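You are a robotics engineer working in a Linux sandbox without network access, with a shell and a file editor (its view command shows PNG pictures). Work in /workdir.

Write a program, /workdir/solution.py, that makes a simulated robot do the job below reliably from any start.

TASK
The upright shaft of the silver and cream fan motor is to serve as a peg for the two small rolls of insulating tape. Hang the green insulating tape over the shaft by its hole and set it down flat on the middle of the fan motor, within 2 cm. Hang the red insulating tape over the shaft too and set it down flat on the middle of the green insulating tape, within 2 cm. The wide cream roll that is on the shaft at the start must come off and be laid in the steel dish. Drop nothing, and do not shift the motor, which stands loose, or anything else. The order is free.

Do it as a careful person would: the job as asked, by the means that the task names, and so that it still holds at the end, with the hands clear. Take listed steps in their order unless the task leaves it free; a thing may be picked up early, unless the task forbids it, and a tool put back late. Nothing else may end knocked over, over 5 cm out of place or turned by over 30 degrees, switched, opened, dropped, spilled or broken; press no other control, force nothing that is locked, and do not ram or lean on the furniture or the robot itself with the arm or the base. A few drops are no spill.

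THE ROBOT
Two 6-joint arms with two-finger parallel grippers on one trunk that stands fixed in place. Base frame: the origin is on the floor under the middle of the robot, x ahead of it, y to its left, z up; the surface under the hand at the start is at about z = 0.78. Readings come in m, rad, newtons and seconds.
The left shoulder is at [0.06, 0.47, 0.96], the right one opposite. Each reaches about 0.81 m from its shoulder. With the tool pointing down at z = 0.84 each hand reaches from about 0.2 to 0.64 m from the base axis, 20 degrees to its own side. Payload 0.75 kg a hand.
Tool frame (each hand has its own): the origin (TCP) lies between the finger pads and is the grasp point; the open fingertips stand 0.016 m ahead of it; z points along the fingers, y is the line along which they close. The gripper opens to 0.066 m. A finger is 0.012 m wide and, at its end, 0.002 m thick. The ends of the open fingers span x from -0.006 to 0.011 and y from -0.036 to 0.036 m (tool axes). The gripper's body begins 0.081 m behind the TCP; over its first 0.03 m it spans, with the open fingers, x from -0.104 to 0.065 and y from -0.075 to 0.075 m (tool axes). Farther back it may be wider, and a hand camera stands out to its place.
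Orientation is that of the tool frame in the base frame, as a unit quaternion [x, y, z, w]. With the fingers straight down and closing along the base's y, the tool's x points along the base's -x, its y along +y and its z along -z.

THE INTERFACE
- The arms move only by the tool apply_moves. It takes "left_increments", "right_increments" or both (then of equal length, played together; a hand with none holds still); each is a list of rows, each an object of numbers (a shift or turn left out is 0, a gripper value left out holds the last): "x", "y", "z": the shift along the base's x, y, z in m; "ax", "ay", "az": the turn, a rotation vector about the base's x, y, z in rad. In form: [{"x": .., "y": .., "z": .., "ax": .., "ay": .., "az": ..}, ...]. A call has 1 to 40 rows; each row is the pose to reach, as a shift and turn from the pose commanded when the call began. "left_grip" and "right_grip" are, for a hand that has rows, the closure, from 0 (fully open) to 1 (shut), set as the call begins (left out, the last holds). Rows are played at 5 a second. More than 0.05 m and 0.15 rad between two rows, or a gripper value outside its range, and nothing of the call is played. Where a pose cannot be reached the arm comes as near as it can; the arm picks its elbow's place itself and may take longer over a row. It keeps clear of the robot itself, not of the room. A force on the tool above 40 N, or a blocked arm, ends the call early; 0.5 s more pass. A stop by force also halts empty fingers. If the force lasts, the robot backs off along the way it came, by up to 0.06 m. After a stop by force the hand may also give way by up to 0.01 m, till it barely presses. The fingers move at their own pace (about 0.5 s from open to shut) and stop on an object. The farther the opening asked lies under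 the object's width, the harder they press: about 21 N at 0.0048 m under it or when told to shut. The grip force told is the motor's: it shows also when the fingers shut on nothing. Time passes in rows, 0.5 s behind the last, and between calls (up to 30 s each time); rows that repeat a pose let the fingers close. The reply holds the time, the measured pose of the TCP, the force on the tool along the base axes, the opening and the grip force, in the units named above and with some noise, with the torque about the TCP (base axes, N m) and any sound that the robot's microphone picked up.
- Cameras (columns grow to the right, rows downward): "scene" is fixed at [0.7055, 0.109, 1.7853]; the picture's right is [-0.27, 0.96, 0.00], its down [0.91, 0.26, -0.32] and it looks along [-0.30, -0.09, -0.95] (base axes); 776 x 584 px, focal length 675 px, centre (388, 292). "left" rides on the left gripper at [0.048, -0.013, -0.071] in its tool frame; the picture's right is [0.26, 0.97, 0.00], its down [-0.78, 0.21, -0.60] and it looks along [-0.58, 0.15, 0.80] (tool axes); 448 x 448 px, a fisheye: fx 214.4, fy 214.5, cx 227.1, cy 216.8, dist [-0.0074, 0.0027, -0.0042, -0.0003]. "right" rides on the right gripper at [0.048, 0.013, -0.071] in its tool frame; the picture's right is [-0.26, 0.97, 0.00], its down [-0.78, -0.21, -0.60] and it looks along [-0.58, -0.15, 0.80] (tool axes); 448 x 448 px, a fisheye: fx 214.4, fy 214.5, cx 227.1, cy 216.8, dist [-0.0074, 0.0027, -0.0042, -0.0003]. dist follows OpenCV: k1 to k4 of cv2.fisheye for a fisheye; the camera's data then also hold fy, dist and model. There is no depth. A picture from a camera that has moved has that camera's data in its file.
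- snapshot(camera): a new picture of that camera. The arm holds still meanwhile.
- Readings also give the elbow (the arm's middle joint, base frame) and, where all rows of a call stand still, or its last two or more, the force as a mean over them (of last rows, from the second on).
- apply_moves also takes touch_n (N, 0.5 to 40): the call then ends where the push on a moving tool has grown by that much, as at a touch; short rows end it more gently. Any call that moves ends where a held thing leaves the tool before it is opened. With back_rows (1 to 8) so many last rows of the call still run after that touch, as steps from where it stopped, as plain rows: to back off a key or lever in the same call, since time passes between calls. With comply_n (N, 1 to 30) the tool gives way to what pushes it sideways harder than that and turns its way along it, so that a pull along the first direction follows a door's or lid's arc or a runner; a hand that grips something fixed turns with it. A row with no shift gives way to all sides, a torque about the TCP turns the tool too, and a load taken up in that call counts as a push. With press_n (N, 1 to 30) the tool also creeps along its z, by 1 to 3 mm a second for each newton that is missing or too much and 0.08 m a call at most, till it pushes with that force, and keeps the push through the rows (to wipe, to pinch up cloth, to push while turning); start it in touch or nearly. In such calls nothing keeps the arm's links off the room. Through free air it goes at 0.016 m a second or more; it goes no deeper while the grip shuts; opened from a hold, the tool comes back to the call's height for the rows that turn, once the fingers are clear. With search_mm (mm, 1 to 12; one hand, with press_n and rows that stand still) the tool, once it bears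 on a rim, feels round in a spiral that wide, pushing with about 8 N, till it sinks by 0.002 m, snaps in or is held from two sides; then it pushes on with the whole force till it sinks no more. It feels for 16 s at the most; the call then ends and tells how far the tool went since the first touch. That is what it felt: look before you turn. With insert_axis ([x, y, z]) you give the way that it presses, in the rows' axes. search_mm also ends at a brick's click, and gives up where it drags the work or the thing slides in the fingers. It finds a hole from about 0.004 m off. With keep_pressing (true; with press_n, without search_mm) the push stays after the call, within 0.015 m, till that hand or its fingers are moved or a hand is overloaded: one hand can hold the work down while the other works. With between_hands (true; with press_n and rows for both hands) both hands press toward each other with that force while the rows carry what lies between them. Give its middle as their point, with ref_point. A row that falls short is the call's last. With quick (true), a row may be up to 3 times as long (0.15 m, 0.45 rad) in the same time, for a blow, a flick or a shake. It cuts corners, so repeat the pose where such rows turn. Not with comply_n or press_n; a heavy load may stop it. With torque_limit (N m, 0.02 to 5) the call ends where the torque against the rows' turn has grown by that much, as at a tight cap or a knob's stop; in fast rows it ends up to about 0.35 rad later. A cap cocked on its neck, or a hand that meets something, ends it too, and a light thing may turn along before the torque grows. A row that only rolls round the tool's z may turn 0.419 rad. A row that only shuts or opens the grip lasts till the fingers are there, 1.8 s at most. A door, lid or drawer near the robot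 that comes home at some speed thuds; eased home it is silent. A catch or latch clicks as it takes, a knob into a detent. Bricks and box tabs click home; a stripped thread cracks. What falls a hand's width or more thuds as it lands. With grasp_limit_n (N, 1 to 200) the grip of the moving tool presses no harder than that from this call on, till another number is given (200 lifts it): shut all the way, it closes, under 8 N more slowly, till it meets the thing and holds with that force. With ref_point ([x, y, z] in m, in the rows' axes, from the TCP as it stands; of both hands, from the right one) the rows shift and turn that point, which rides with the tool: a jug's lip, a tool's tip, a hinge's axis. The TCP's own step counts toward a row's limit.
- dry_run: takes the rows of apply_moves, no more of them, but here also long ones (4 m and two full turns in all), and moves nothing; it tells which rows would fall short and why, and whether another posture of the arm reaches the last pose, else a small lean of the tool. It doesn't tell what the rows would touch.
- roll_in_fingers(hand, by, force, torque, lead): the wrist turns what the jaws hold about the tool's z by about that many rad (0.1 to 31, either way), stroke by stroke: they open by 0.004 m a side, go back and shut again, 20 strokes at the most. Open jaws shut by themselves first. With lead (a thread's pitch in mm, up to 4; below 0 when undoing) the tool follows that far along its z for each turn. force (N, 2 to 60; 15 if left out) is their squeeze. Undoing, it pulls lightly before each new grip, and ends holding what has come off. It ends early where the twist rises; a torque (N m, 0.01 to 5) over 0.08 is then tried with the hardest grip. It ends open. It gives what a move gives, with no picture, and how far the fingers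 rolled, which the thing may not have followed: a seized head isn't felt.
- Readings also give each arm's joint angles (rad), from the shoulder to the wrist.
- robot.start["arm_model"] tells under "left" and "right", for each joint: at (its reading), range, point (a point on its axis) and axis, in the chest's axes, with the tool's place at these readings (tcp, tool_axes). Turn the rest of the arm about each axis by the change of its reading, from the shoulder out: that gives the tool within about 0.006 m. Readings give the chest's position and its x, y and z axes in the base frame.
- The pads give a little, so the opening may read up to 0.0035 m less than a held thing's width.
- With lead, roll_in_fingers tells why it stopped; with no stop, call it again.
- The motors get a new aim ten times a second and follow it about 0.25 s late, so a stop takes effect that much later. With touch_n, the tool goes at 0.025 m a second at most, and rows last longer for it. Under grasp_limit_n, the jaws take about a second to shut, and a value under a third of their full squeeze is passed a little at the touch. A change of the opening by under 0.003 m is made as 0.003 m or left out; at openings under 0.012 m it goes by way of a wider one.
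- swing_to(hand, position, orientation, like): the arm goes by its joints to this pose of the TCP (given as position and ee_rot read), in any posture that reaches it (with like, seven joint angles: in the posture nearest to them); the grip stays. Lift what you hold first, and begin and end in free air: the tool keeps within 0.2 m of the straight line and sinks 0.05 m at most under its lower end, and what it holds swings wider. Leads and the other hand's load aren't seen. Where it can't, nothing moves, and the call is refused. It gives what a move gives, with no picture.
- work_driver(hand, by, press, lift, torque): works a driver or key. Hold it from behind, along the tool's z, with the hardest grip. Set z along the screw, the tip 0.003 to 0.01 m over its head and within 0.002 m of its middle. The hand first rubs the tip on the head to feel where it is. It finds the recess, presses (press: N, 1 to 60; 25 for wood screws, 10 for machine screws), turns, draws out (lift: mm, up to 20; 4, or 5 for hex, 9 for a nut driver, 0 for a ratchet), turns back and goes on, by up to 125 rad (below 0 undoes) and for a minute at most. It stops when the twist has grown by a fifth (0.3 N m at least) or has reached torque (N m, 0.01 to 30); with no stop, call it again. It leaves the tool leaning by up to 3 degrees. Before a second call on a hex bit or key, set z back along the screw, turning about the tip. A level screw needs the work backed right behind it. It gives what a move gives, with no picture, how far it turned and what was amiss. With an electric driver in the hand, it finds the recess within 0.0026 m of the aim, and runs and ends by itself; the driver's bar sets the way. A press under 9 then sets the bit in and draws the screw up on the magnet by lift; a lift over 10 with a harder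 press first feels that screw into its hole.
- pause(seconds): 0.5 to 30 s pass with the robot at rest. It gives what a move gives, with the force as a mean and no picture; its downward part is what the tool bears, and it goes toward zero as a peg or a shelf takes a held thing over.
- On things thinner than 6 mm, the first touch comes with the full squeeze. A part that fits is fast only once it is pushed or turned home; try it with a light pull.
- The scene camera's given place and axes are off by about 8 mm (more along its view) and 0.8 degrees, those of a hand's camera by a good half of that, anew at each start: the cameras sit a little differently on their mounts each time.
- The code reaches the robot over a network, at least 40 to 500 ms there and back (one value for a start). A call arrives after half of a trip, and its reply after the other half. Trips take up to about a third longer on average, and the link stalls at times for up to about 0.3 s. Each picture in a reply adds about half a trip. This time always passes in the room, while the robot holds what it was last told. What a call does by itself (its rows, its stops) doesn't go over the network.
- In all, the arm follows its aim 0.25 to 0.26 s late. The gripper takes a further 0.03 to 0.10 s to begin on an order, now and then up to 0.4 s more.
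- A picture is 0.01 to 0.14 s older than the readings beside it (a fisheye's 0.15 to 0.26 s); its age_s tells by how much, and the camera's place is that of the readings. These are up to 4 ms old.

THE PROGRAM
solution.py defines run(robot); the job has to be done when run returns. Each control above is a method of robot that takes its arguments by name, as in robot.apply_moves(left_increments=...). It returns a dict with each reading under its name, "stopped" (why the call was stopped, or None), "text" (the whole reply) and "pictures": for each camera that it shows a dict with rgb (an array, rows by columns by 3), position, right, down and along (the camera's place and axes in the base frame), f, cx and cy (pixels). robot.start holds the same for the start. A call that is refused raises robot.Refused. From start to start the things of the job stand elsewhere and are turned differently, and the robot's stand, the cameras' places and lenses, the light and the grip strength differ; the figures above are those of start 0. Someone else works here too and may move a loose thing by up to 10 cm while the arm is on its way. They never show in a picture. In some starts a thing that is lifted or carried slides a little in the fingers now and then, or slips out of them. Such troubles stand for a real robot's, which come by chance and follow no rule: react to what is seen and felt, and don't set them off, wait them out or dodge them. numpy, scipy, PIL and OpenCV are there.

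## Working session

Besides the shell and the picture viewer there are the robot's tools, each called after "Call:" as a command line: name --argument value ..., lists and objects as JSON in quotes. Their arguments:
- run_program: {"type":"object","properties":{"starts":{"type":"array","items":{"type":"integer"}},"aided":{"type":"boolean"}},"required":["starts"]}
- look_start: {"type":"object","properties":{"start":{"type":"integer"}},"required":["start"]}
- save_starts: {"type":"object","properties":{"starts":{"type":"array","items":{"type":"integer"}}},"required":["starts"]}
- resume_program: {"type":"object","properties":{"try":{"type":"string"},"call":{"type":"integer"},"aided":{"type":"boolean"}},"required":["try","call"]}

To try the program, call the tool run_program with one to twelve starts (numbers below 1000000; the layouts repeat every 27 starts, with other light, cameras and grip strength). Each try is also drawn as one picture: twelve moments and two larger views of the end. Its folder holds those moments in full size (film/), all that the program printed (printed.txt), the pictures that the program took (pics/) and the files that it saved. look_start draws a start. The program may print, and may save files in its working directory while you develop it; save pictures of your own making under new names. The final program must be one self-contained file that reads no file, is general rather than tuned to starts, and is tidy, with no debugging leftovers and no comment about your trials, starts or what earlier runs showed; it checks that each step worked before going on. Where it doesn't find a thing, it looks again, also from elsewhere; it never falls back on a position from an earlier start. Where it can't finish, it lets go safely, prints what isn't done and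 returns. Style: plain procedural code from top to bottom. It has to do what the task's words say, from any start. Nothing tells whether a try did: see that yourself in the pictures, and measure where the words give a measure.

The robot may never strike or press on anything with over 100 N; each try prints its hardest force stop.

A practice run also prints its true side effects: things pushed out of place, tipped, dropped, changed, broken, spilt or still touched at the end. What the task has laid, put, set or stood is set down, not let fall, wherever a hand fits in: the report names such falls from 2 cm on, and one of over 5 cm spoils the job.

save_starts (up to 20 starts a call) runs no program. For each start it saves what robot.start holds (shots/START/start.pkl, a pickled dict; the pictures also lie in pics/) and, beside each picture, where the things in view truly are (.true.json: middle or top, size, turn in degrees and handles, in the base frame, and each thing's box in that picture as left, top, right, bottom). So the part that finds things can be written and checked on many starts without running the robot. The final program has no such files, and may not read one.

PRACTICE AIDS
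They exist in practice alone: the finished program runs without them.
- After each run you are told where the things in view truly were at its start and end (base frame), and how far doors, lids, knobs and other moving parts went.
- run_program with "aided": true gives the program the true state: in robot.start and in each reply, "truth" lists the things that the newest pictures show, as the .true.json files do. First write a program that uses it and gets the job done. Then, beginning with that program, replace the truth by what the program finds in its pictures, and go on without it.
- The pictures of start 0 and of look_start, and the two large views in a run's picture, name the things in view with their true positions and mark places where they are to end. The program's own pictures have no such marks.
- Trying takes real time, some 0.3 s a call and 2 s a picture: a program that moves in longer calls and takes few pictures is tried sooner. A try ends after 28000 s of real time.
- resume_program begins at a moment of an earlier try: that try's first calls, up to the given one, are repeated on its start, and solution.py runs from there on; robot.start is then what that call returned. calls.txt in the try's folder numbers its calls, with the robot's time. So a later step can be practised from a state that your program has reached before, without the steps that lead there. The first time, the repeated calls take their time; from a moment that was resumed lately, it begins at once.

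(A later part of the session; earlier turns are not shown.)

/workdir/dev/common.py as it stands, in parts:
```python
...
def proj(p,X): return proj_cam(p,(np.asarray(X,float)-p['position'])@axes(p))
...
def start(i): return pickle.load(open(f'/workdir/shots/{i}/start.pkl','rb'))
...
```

```bash
cd /workdir; cat > dev/mv.py <<'EOF'
import numpy as np, pickle
from scipy.spatial.transform import Rotation as Rot
DOWN=np.diag([-1.,1.,-1.])
S={}
LOG=[]
def init(robot):
    S['robot']=robot; S['r']=robot.start; S['model']=robot.start.get('arm_model'); S['cmd']={}; S['n']=0
    S['sh']={'left':np.array([0.06,0.47]),'right':np.array([0.06,-0.47])}
def pose(h):
    r=S['r']; return np.array(r[h+'_position']),Rot.from_quat(r[h+'_ee_rot']).as_matrix()
def orient(h,p,tilt,roll=0,dpsi=0):
    d=np.asarray(p[:2])-S['sh'][h]; psi=np.arctan2(d[1],d[0])+np.radians(dpsi)
    return Rot.from_euler('ZY',[psi,-np.radians(tilt)]).as_matrix()@DOWN@Rot.from_euler('z',np.radians(roll)).as_matrix()
def note(h,r,kind):
    S['r']=r
    LOG.append(dict(h=h,kind=kind,cmd=S['cmd'].get(h),r={k:v for k,v in r.items() if k not in('pictures','text')}))
    if r['stopped']: print('STOP',r['stopped'],r['t'])
def swing(h,p,R):
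    r=S['robot'].swing_to(hand=h,position=list(map(float,p)),orientation=Rot.from_matrix(R).as_quat().tolist())
    S['cmd'][h]=(np.array(p,float),R); note(h,r,'swing')
def send(h,p,R,speed=0.12,hold=0,**kw):
    p0,R0=S['cmd'][h]; dp=np.asarray(p)-p0; rv=Rot.from_matrix(R@R0.T).as_rotvec()
    n=int(np.clip(np.ceil(max(np.linalg.norm(dp)/(speed*0.2),np.linalg.norm(rv)/0.1)),1,40-hold))
    fr=[(i+1)/n for i in range(n)]+[1]*hold
    rows=[dict(zip(['x','y','z','ax','ay','az'],map(float,np.r_[dp*f,rv*f]))) for f in fr]
    r=S['robot'].apply_moves(**{h+'_increments':rows},**kw)
    S['cmd'][h]=(np.array(p,float),R); note(h,r,'move'); return r
def goto(h,p,R,it=3,tol=0.001,speed=0.12):
    p=np.array(p,float)
    send(h,p+[0,0,0.008],R,speed)
    for i in range(it):
        pm,Rm=pose(h)
        if np.linalg.norm(p-pm)<tol: break
        p0,R0=S['cmd'][h]
        send(h,p0+p-pm,R@Rm.T@R0)
    print('goto',h,np.round(p,4),'err',np.round((pose(h)[0]-p)*1000,1),np.round(np.degrees(Rot.from_matrix(pose(h)[1]@R.T).as_rotvec()),1),S['r'][h+'_joint angles'])
def grip(h,gap,**kw):
    p,R=S['cmd'][h]
    return send(h,p,R,hold=2,**{h+'_grip':float(np.clip(1-gap/0.066,0,1))},**kw)
def snap(c,tag=''):
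    r=S['robot'].snapshot(camera=c); p=dict(r['pictures'][c]); p['reading']={k:v for k,v in S['r'].items() if k not in('pictures','text','arm_model')}; p['truth']=r.get('truth'); p['cam']=c
    pickle.dump(p,open('s%02d_%s_%s.pkl'%(S['n'],c,tag),'wb')); S['n']+=1
    return p
def done(): pickle.dump((LOG,S['model']),open('log.pkl','wb'))
EOF
cat > solution.py <<'EOF'
import sys; sys.path.insert(0,'/workdir/dev')
from mv import *
def run(robot):
    init(robot)
    M=np.array([0.45,0.05,0.877]); D=np.array([0.621,0.303,0.824]); G=np.array([0.425,-0.264,0.79]); Rd=np.array([0.5,-0.122,0.79])
    for h,s in (('left',1),('right',-1)):
        p=np.array([0.33,s*0.36,1.04]); swing(h,p,orient(h,p,20))
    snap('scene','park')
    def back(h,P,b,u,side=0):
        d=P[:2]-S['sh'][h]; d/=np.linalg.norm(d)
        return P+np.r_[-b*d+side*np.array([-d[1],d[0]]),u]
    h='left'
    for b,u,t in [(0.03,0.14,20),(0.0,0.06,20),(0.0,0.04,0),(0.08,0.05,45)]:
        p=back(h,D,b,u); goto(h,p,orient(h,p,t)); snap(h,'dish')
    p=back(h,M,0.08,0.16); goto(h,p,orient(h,p,25)); snap(h,'roll')
    for b,u,t,s in [(0.03,0.12,25,0),(0.08,0.06,40,0)]:
        p=back(h,M,b,u,s); goto(h,p,orient(h,p,t)); snap(h,'roll')
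    grip(h,0.034)
    p=back(h,M,0.05,0.06,0.047); goto(h,p,orient(h,p,25)); snap(h,'roll')
    p=back(h,M,0.02,0.04,0.047); goto(h,p,orient(h,p,25)); snap(h,'roll'); snap('scene')
    p=back(h,M,0.1,0.16,0.047); goto(h,p,orient(h,p,25))
    grip(h,0.066)
    h='right'
    for P in (G,Rd):
        for b,u,t in [(0.05,0.12,45),(0.06,0.06,45),(0.055,0.03,45),(0.04,0.06,30)]:
            p=back(h,P,b,u); goto(h,p,orient(h,p,t)); snap(h,'tape')
    snap('scene')
    p=np.array([0.4,-0.2,1.05]); goto(h,p,orient(h,p,45))
    # fingers of the right hand before the left camera
    p=np.array([0.42,-0.03,1.1]); R=Rot.from_euler('ZY',[np.pi/2,-np.radians(80)]).as_matrix()@DOWN
    swing(h,p,R); snap('scene','fingers'); snap('right','fingers')
    grip(h,0.03); snap('right','fingers'); grip(h,0); snap('right','fingers'); snap('scene','fingers'); grip(h,0.066)
    R2=R@Rot.from_euler('z',np.pi/2).as_matrix()
    swing(h,p,R2); snap('scene','fingers')
    done()
EOF
```

```text
(no output)
```

Call:
run_program --starts '[0]' --aided true

```text
start 0: the program ran to its end; ended at 112 s after 103 calls; force stops 0; side effects: none; picture: runs/004_start0/film.png
truly, at the start (base frame, m): masking tape middle [0.45, 0.05, 0.864], turned -90.0 degrees; screw dish top [0.621, 0.303, 0.796], turned 114.0 degrees; insulating tape middle [0.425, -0.264, 0.789], turned -132.0 degrees; ceiling fan motor middle [0.45, 0.05, 0.821], turned -90.0 degrees; insulating tape middle [0.5, -0.122, 0.789], turned -178.0 degrees; fan motor shaft middle [0.45, 0.05, 0.911], turned to -0.0 degrees (shut 0.0, open 360.0); steel parts dish middle [0.621, 0.303, 0.803], turned 114.0 degrees
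truly, at the end (base frame, m): masking tape middle [0.45, 0.05, 0.864], turned -90.0 degrees; screw dish top [0.621, 0.303, 0.796], turned 114.0 degrees; insulating tape middle [0.425, -0.264, 0.789], turned -132.0 degrees; ceiling fan motor middle [0.45, 0.05, 0.821], turned -90.0 degrees; insulating tape middle [0.5, -0.122, 0.789], turned -178.0 degrees; fan motor shaft middle [0.45, 0.05, 0.911], turned to -0.0 degrees (shut 0.0, open 360.0); steel parts dish middle [0.621, 0.303, 0.803], turned 114.0 degrees
truly, parts that move: fan motor shaft turns from 0 (shut) to 360 (open) degrees: -0 at the start, -0 to -0 on the way, -0 at the end; bit case lid turns from 0 (shut) to 165 (open) degrees: -0 at the start, -0 to -0 on the way, -0 at the end; iron thermostat dial turns from 0 (shut) to 240 (open) degrees: 0 at the start, 0 to 0 on the way, 0 at the end; large fibre router front antenna turns from 4 (shut) to 95 (open) degrees: 4.4 at the start, 4.4 to 4.4 on the way, 4.4 at the end; pliers handle turns from 0 (shut) to 32 (open) degrees: 0 at the start, 0 to 0 on the way, 0 at the end
goto left [0.5922 0.3116 0.964 ] err [ 0.3  0.2 -2.9] [-0.1  0.   0.2] [0.29, 0.482, 0.0, 1.255, 0.0, 1.058, 0.002]
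goto left [0.621 0.303 0.884] err [-1.1  1.3 -2.6] [0.1 0.2 0.1] [0.288, 0.658, 0.0, 1.222, -0.002, 0.916, 0.0]
goto left [0.621 0.303 0.864] err [ 1.  -0.4 -0.8] [-0.1 -0.2 -0.1] [0.29, 1.009, 0.0, 0.585, 0.002, 1.543, -0.003]
goto left [0.5443 0.3258 0.874 ] err [ 0.4 -0.1  1.9] [-0.2 -0.1  0.1] [0.29, 0.316, 0.0, 2.028, -0.089, 0.01, 0.091]
goto left [0.3956 0.1086 1.037 ] err [ 1.3 -1.9 -0.7] [-0.2  0.1 -0.2] [0.822, 0.18, 0.0, 1.482, 0.005, 1.044, -0.005]
goto left [0.4296 0.072  0.997 ] err [ 2.9 -1.6 -0.1] [-0.2 -0.5 -0.2] [0.82, 0.368, 0.0, 1.34, 0.0, 0.99, -0.007]
goto left [0.3956 0.1086 0.937 ] err [-0.7  0.1 -0.4] [-0.  -0.4  0.2] [0.827, 0.164, 0.0, 1.958, -0.028, 0.318, 0.028]
goto left [0.4504 0.1186 0.937 ] err [ 1.7 -1.1 -0.8] [-0.3 -0.1  0. ] [0.731, 0.356, 0.0, 1.567, 0.002, 0.777, -0.003]
goto left [0.4708 0.0966 0.917 ] err [-0.5 -0.2 -0.5] [0.2 0.3 0. ] [0.738, 0.473, 0.0, 1.445, 0.0, 0.796, 0.002]
goto left [0.4164 0.1553 1.037 ] err [-0.2 -0.1  0.8] [ 0.1 -0.1 -0.1] [0.724, 0.112, 0.0, 1.569, -0.002, 1.025, -0.002]
goto right [ 0.3815 -0.2886  0.91  ] err [-1.2 -1.2 -3.6] [-0.2  0.3 -0. ] [0.513, -0.133, 0.0, 2.508, 0.054, -0.012, -0.054]
goto right [ 0.3727 -0.2935  0.85  ] err [0.2 0.7 0.2] [-0.   0.3  0. ] [0.513, 0.058, 0.0, 2.59, -0.01, -0.284, 0.01]
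goto right [ 0.3771 -0.291   0.82  ] err [ 0.3  0.2 -0.9] [ 0.1 -0.  -0.3] [0.517, 0.204, 0.0, 2.583, 0.009, -0.433, -0.003]
goto right [ 0.3902 -0.2837  0.85  ] err [2.6 1.7 2.3] [ 0.7 -0.5 -0. ] [0.511, 0.091, 0.0, 2.349, 0.033, 0.166, -0.033]
goto right [ 0.4608 -0.153   0.91  ] err [0.1 0.4 0.1] [ 0.1 -0.1  0.4] [0.668, 0.253, 0.0, 1.977, 0.044, 0.122, -0.051]
goto right [ 0.4529 -0.1592  0.85  ] err [-0.1  0.1 -0.9] [ 0.1 -0.  -0. ] [0.67, 0.372, 0.0, 2.061, 0.014, -0.077, -0.014]
goto right [ 0.4569 -0.1561  0.82  ] err [1.7 1.6 1.2] [ 0.4 -0.5  0.2] [0.668, 0.463, 0.0, 2.04, -0.021, -0.155, 0.017]
goto right [ 0.4686 -0.1468  0.85  ] err [2.  0.7 1.4] [ 0.  -0.5  0.1] [0.668, 0.445, 0.0, 1.775, -0.007, 0.391, 0.002]
goto right [ 0.4  -0.2   1.05] err [-1.  -0.4  1.2] [ 0.1 -0.2 -0.1] [0.674, -0.194, 0.0, 2.012, -0.01, 0.536, 0.012]
```

```bash
cd /workdir; cat > dev/mont.py <<'EOF'
import sys,glob,pickle,cv2,numpy as np,os
def mont(ims,cols,out,labels=None):
    h=max(i.shape[0] for i in ims); w=max(i.shape[1] for i in ims)
    rows=(len(ims)+cols-1)//cols; M=np.zeros((rows*h,cols*w,3),np.uint8)
    for k,i in enumerate(ims):
        y,x=(k//cols)*h,(k%cols)*w; M[y:y+i.shape[0],x:x+i.shape[1]]=i[...,::-1]
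        if labels: cv2.putText(M,str(labels[k]),(x+2,y+14),0,0.45,(0,255,255),1)
    cv2.imwrite(out,M)
if __name__=='__main__':
    fs=sys.argv[3:]
    mont([pickle.load(open(f,'rb'))['rgb'] for f in fs],int(sys.argv[2]),sys.argv[1],[os.path.basename(f)[:-4] for f in fs])
EOF
ls runs/004_start0; python3 dev/mont.py /tmp/a.png 3 runs/004_start0/s0[1-9]*.pkl;  python3 dev/mont.py /tmp/b.png 4 runs/004_start0/s*right*.pkl; python3 dev/mont.py /tmp/c.png 2 runs/004_start0/s00*.pkl runs/004_start0/s*scene_fingers.pkl
```

```text
calls.txt
film
film.png
log.pkl
pics
printed.txt
s00_scene_park.pkl
s01_left_dish.pkl
s02_left_dish.pkl
s03_left_dish.pkl
s04_left_dish.pkl
s05_left_roll.pkl
s06_left_roll.pkl
s07_left_roll.pkl
s08_left_roll.pkl
s09_left_roll.pkl
s10_scene_.pkl
s11_right_tape.pkl
s12_right_tape.pkl
s13_right_tape.pkl
s14_right_tape.pkl
s15_right_tape.pkl
s16_right_tape.pkl
s17_right_tape.pkl
s18_right_tape.pkl
s19_scene_.pkl
s20_scene_fingers.pkl
s21_right_fingers.pkl
s22_right_fingers.pkl
s23_right_fingers.pkl
s24_scene_fingers.pkl
s25_scene_fingers.pkl
solution.py
```

View /tmp/a.png

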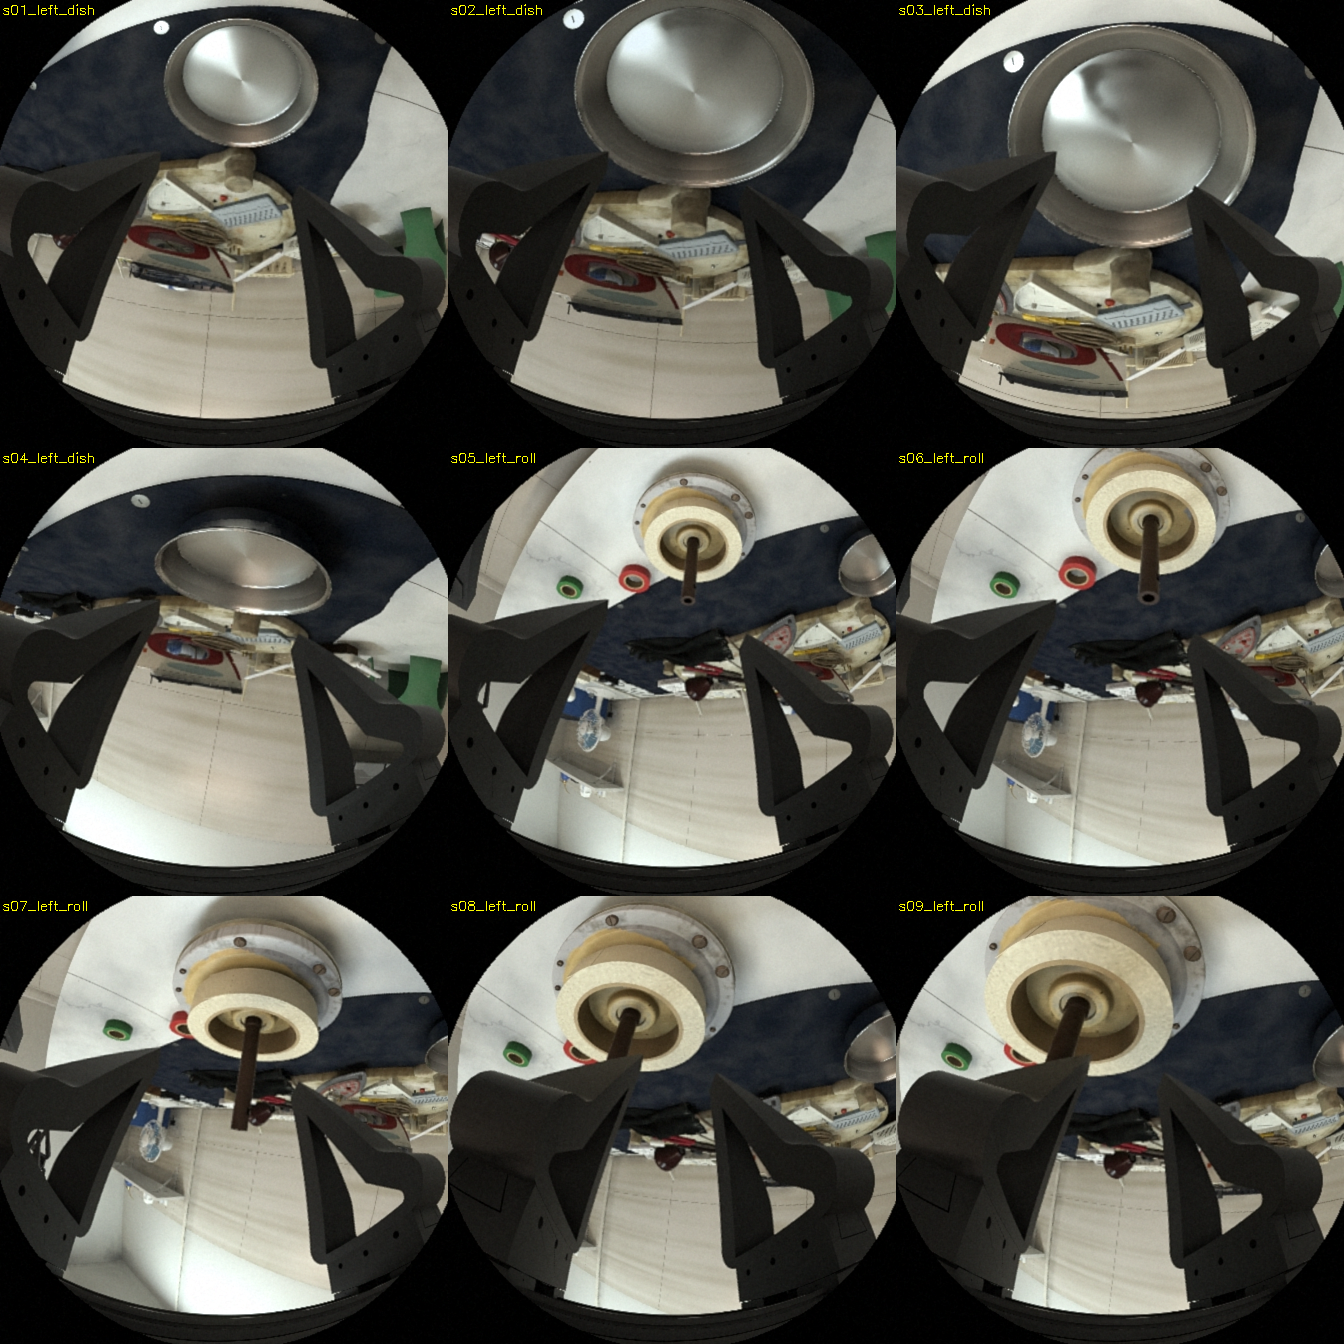

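View /tmp/b.png

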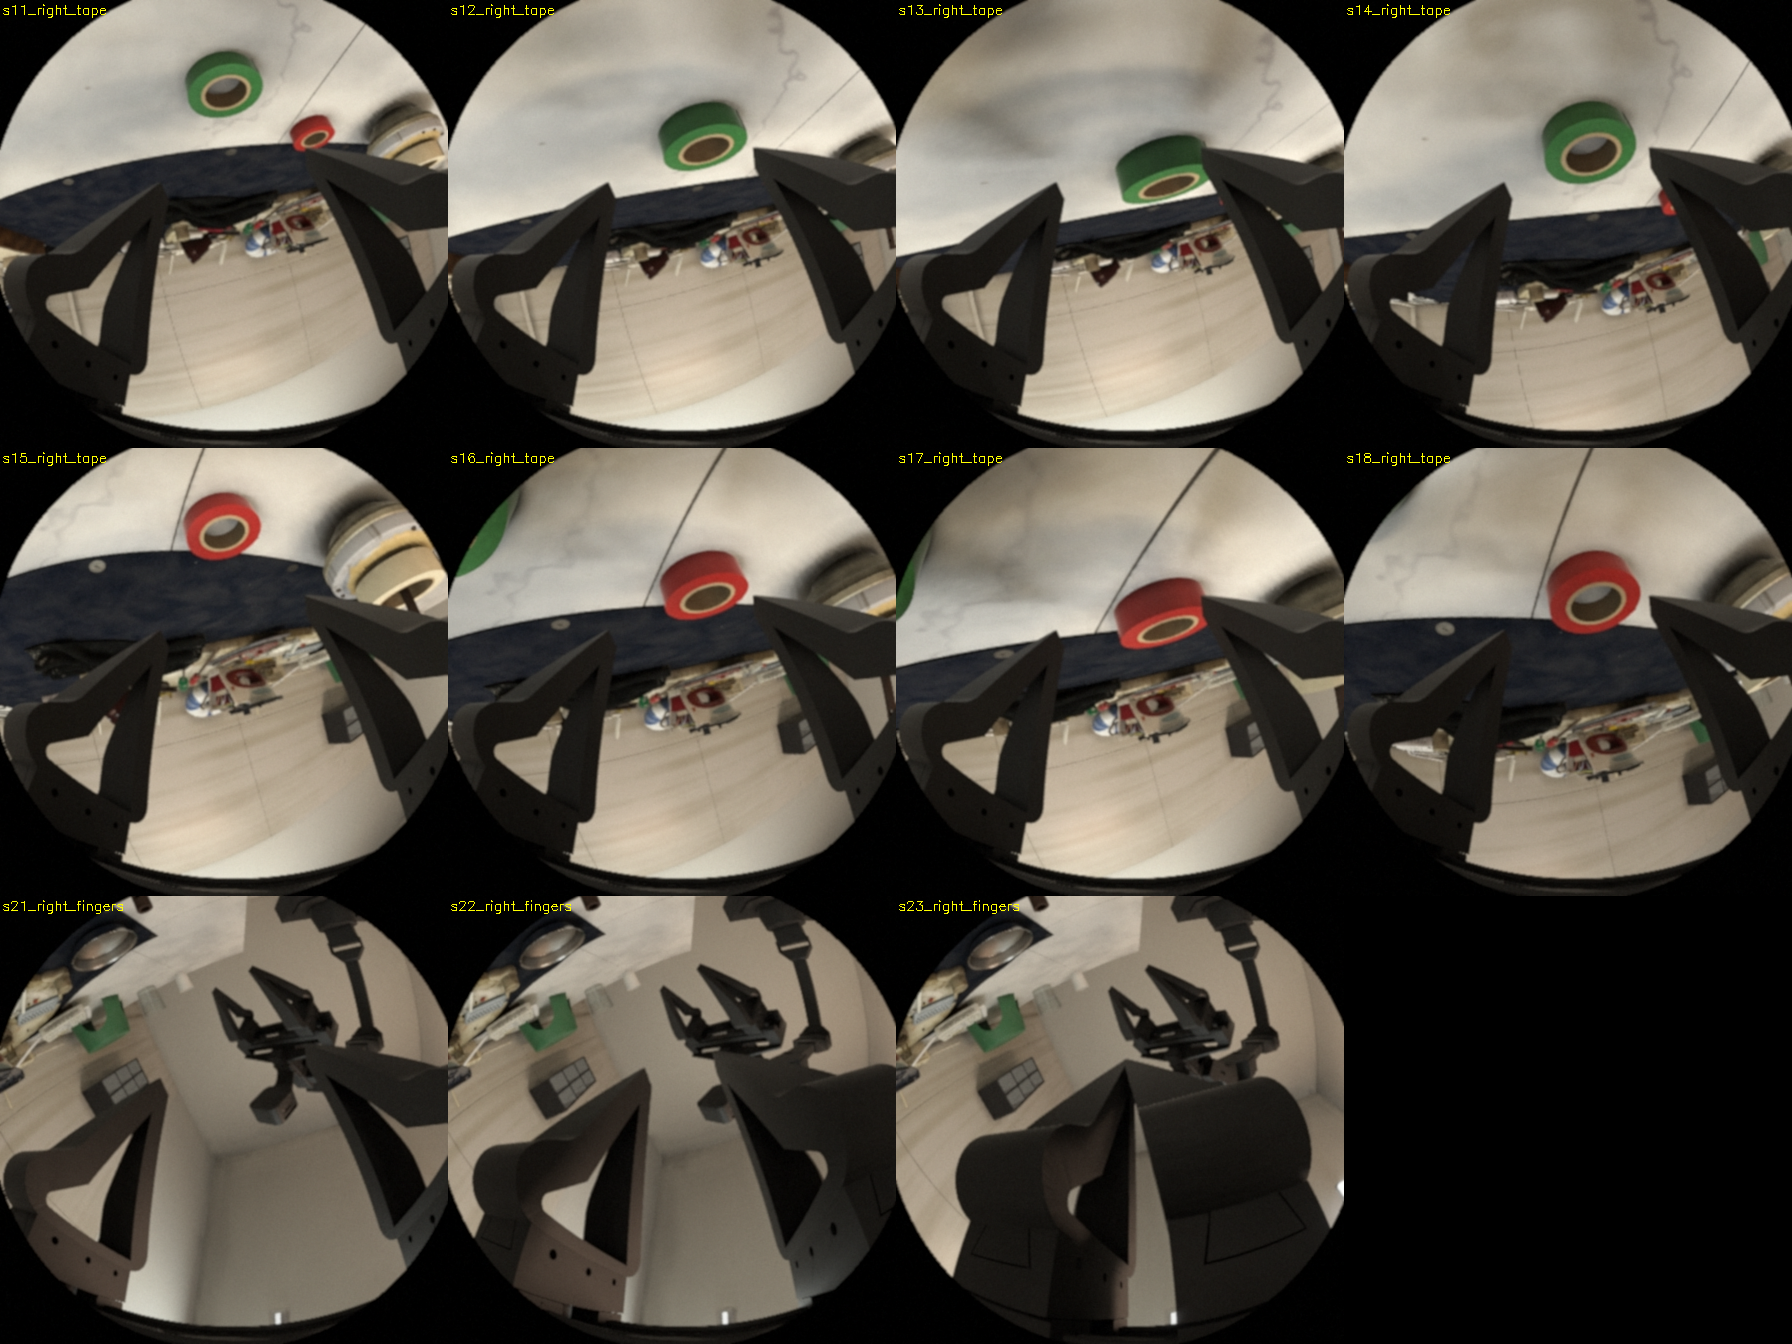

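View /tmp/c.png

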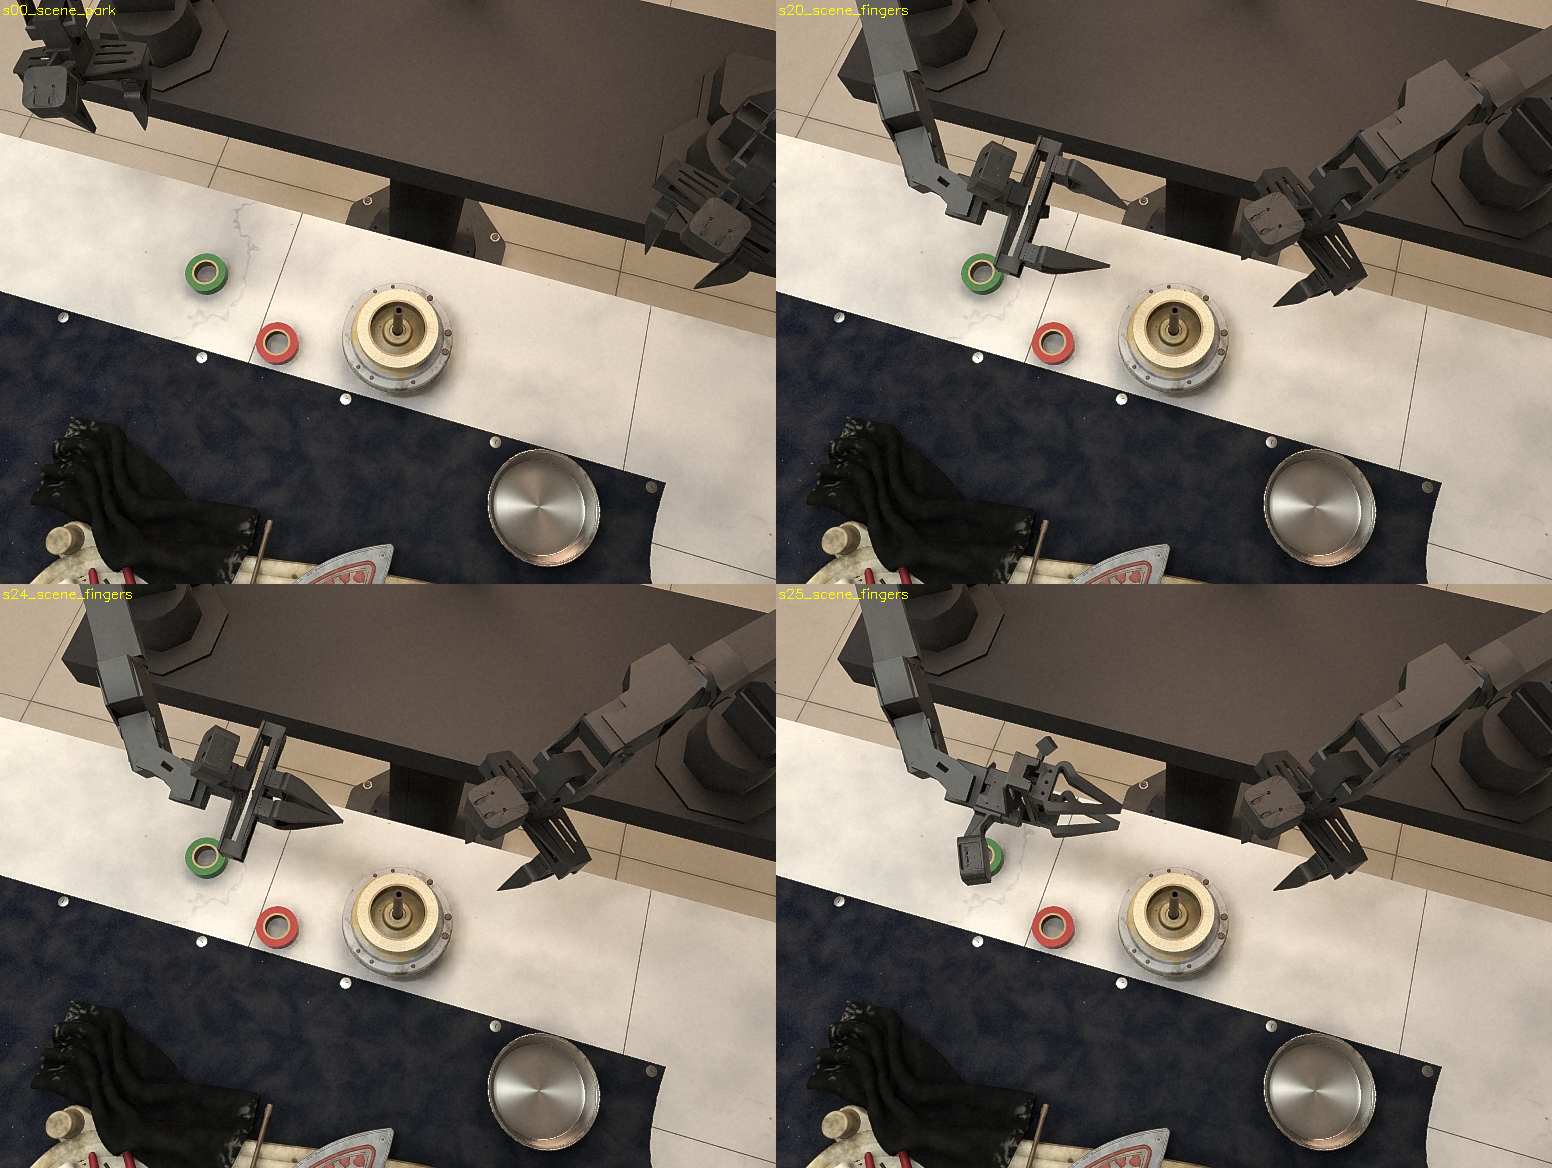

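```bash
cd /workdir; cat > /tmp/t.py <<'EOF'
import sys; sys.path.insert(0,'/workdir/dev')
from common import *
L=lambda f: pickle.load(open('/workdir/runs/004_start0/'+f+'.pkl','rb'))
outs=[]
for f,plane in (('s20_scene_fingers','y'),('s24_scene_fingers','y'),('s25_scene_fingers','x')):
    p=L(f); r=p['reading']; t=np.array(r['right_position']); R=Rot.from_quat(r['right_ee_rot']).as_matrix()
    a,b=np.meshgrid(np.arange(-0.13,0.04,0.0003),np.arange(-0.11,0.11,0.0003))
    if plane=='y': X=np.stack([0*a,b,a],-1)
    else:
        sg=np.sign(R[2,1]); X=np.stack([b,0*a+0.033*sg,a],-1)
    uv=proj(p,t+X@R.T).astype(np.float32)
    im=cv2.remap(p['rgb'],uv[...,0],uv[...,1],cv2.INTER_CUBIC)
    im=(255*(im/255.)**0.6).astype(np.uint8)
    for z in np.arange(-0.12,0.04,0.02):
        x=int((z+0.13)/0.0003); cv2.line(im,(x,0),(x,800),(0,255,255),1); cv2.putText(im,'%d'%round(z*1000),(x,12),0,0.4,(255,0,0))
    for z in np.arange(-0.1,0.11,0.02):
        x=int((z+0.11)/0.0003); cv2.line(im,(0,x),(800,x),(0,255,255),1); cv2.putText(im,'%d'%round(z*1000),(0,x),0,0.4,(255,0,0))
    outs.append(im)
cv2.imwrite('/tmp/a.png',np.hstack(outs)[...,::-1])
EOF
python3 /tmp/t.py
```

```text
(no output)
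```

View /tmp/a.png

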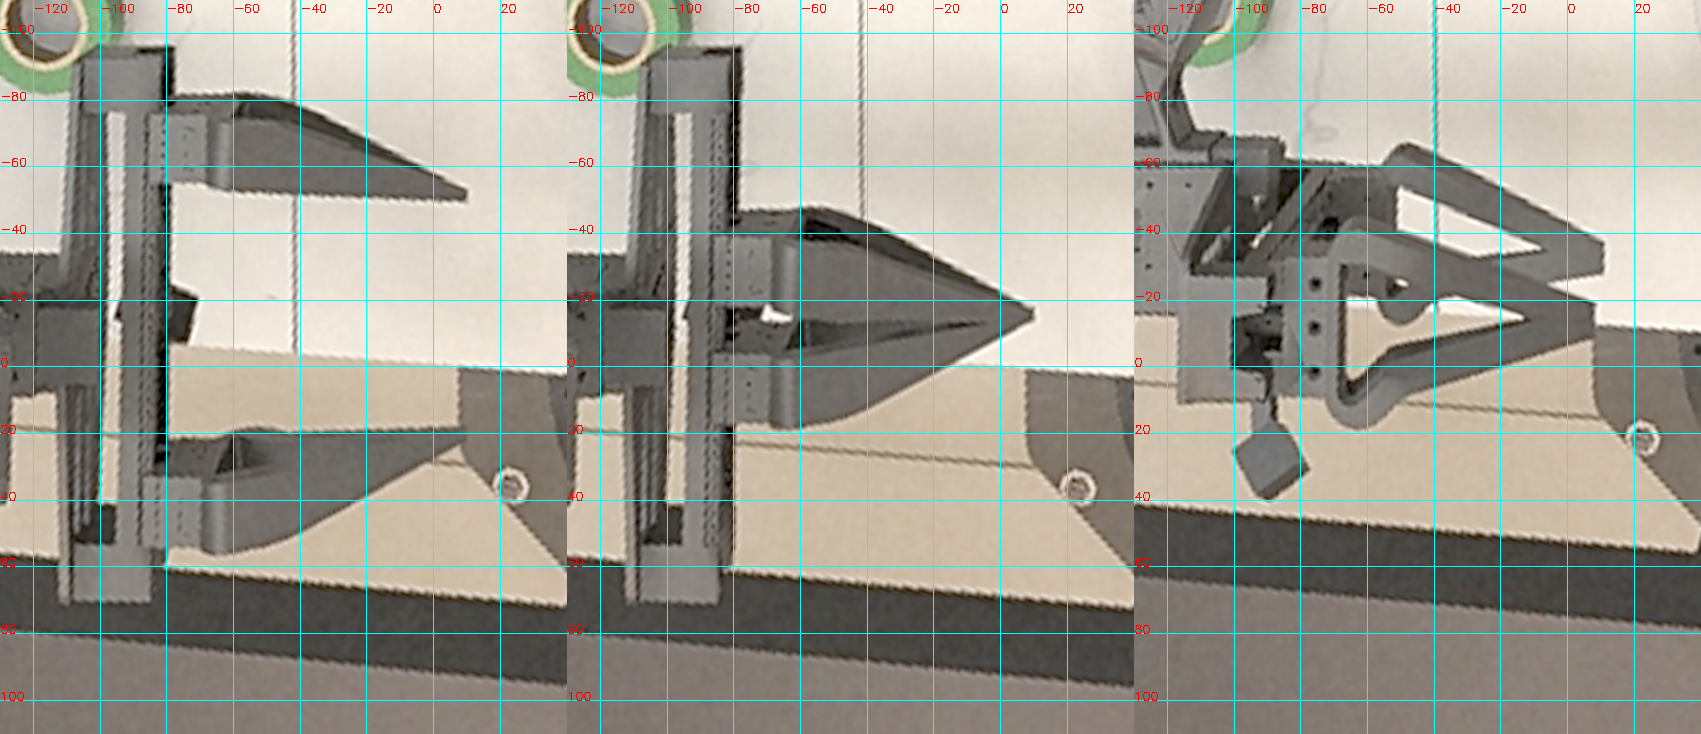

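```bash
cd /workdir; cat > /tmp/t.py <<'EOF'
import sys; sys.path.insert(0,'/workdir/dev')
from common import *
from mont import mont
L=lambda f: pickle.load(open('/workdir/runs/004_start0/'+f+'.pkl','rb'))['rgb']
def crop(im,x,y,s,o=600): return cv2.resize(im[y:y+s,x:x+s],(o,o),interpolation=cv2.INTER_CUBIC)
mont([crop(L('s07_left_roll'),140,10,240),crop(L('s09_left_roll'),80,0,240),crop(L('s03_left_dish'),105,5,260),crop(L('s04_left_dish'),145,10,200),crop(L('s13_right_tape'),140,90,200),crop(L('s15_right_tape'),300,30,148)],3,'/tmp/a.png')
EOF
python3 /tmp/t.py
```

```text
(no output)
```

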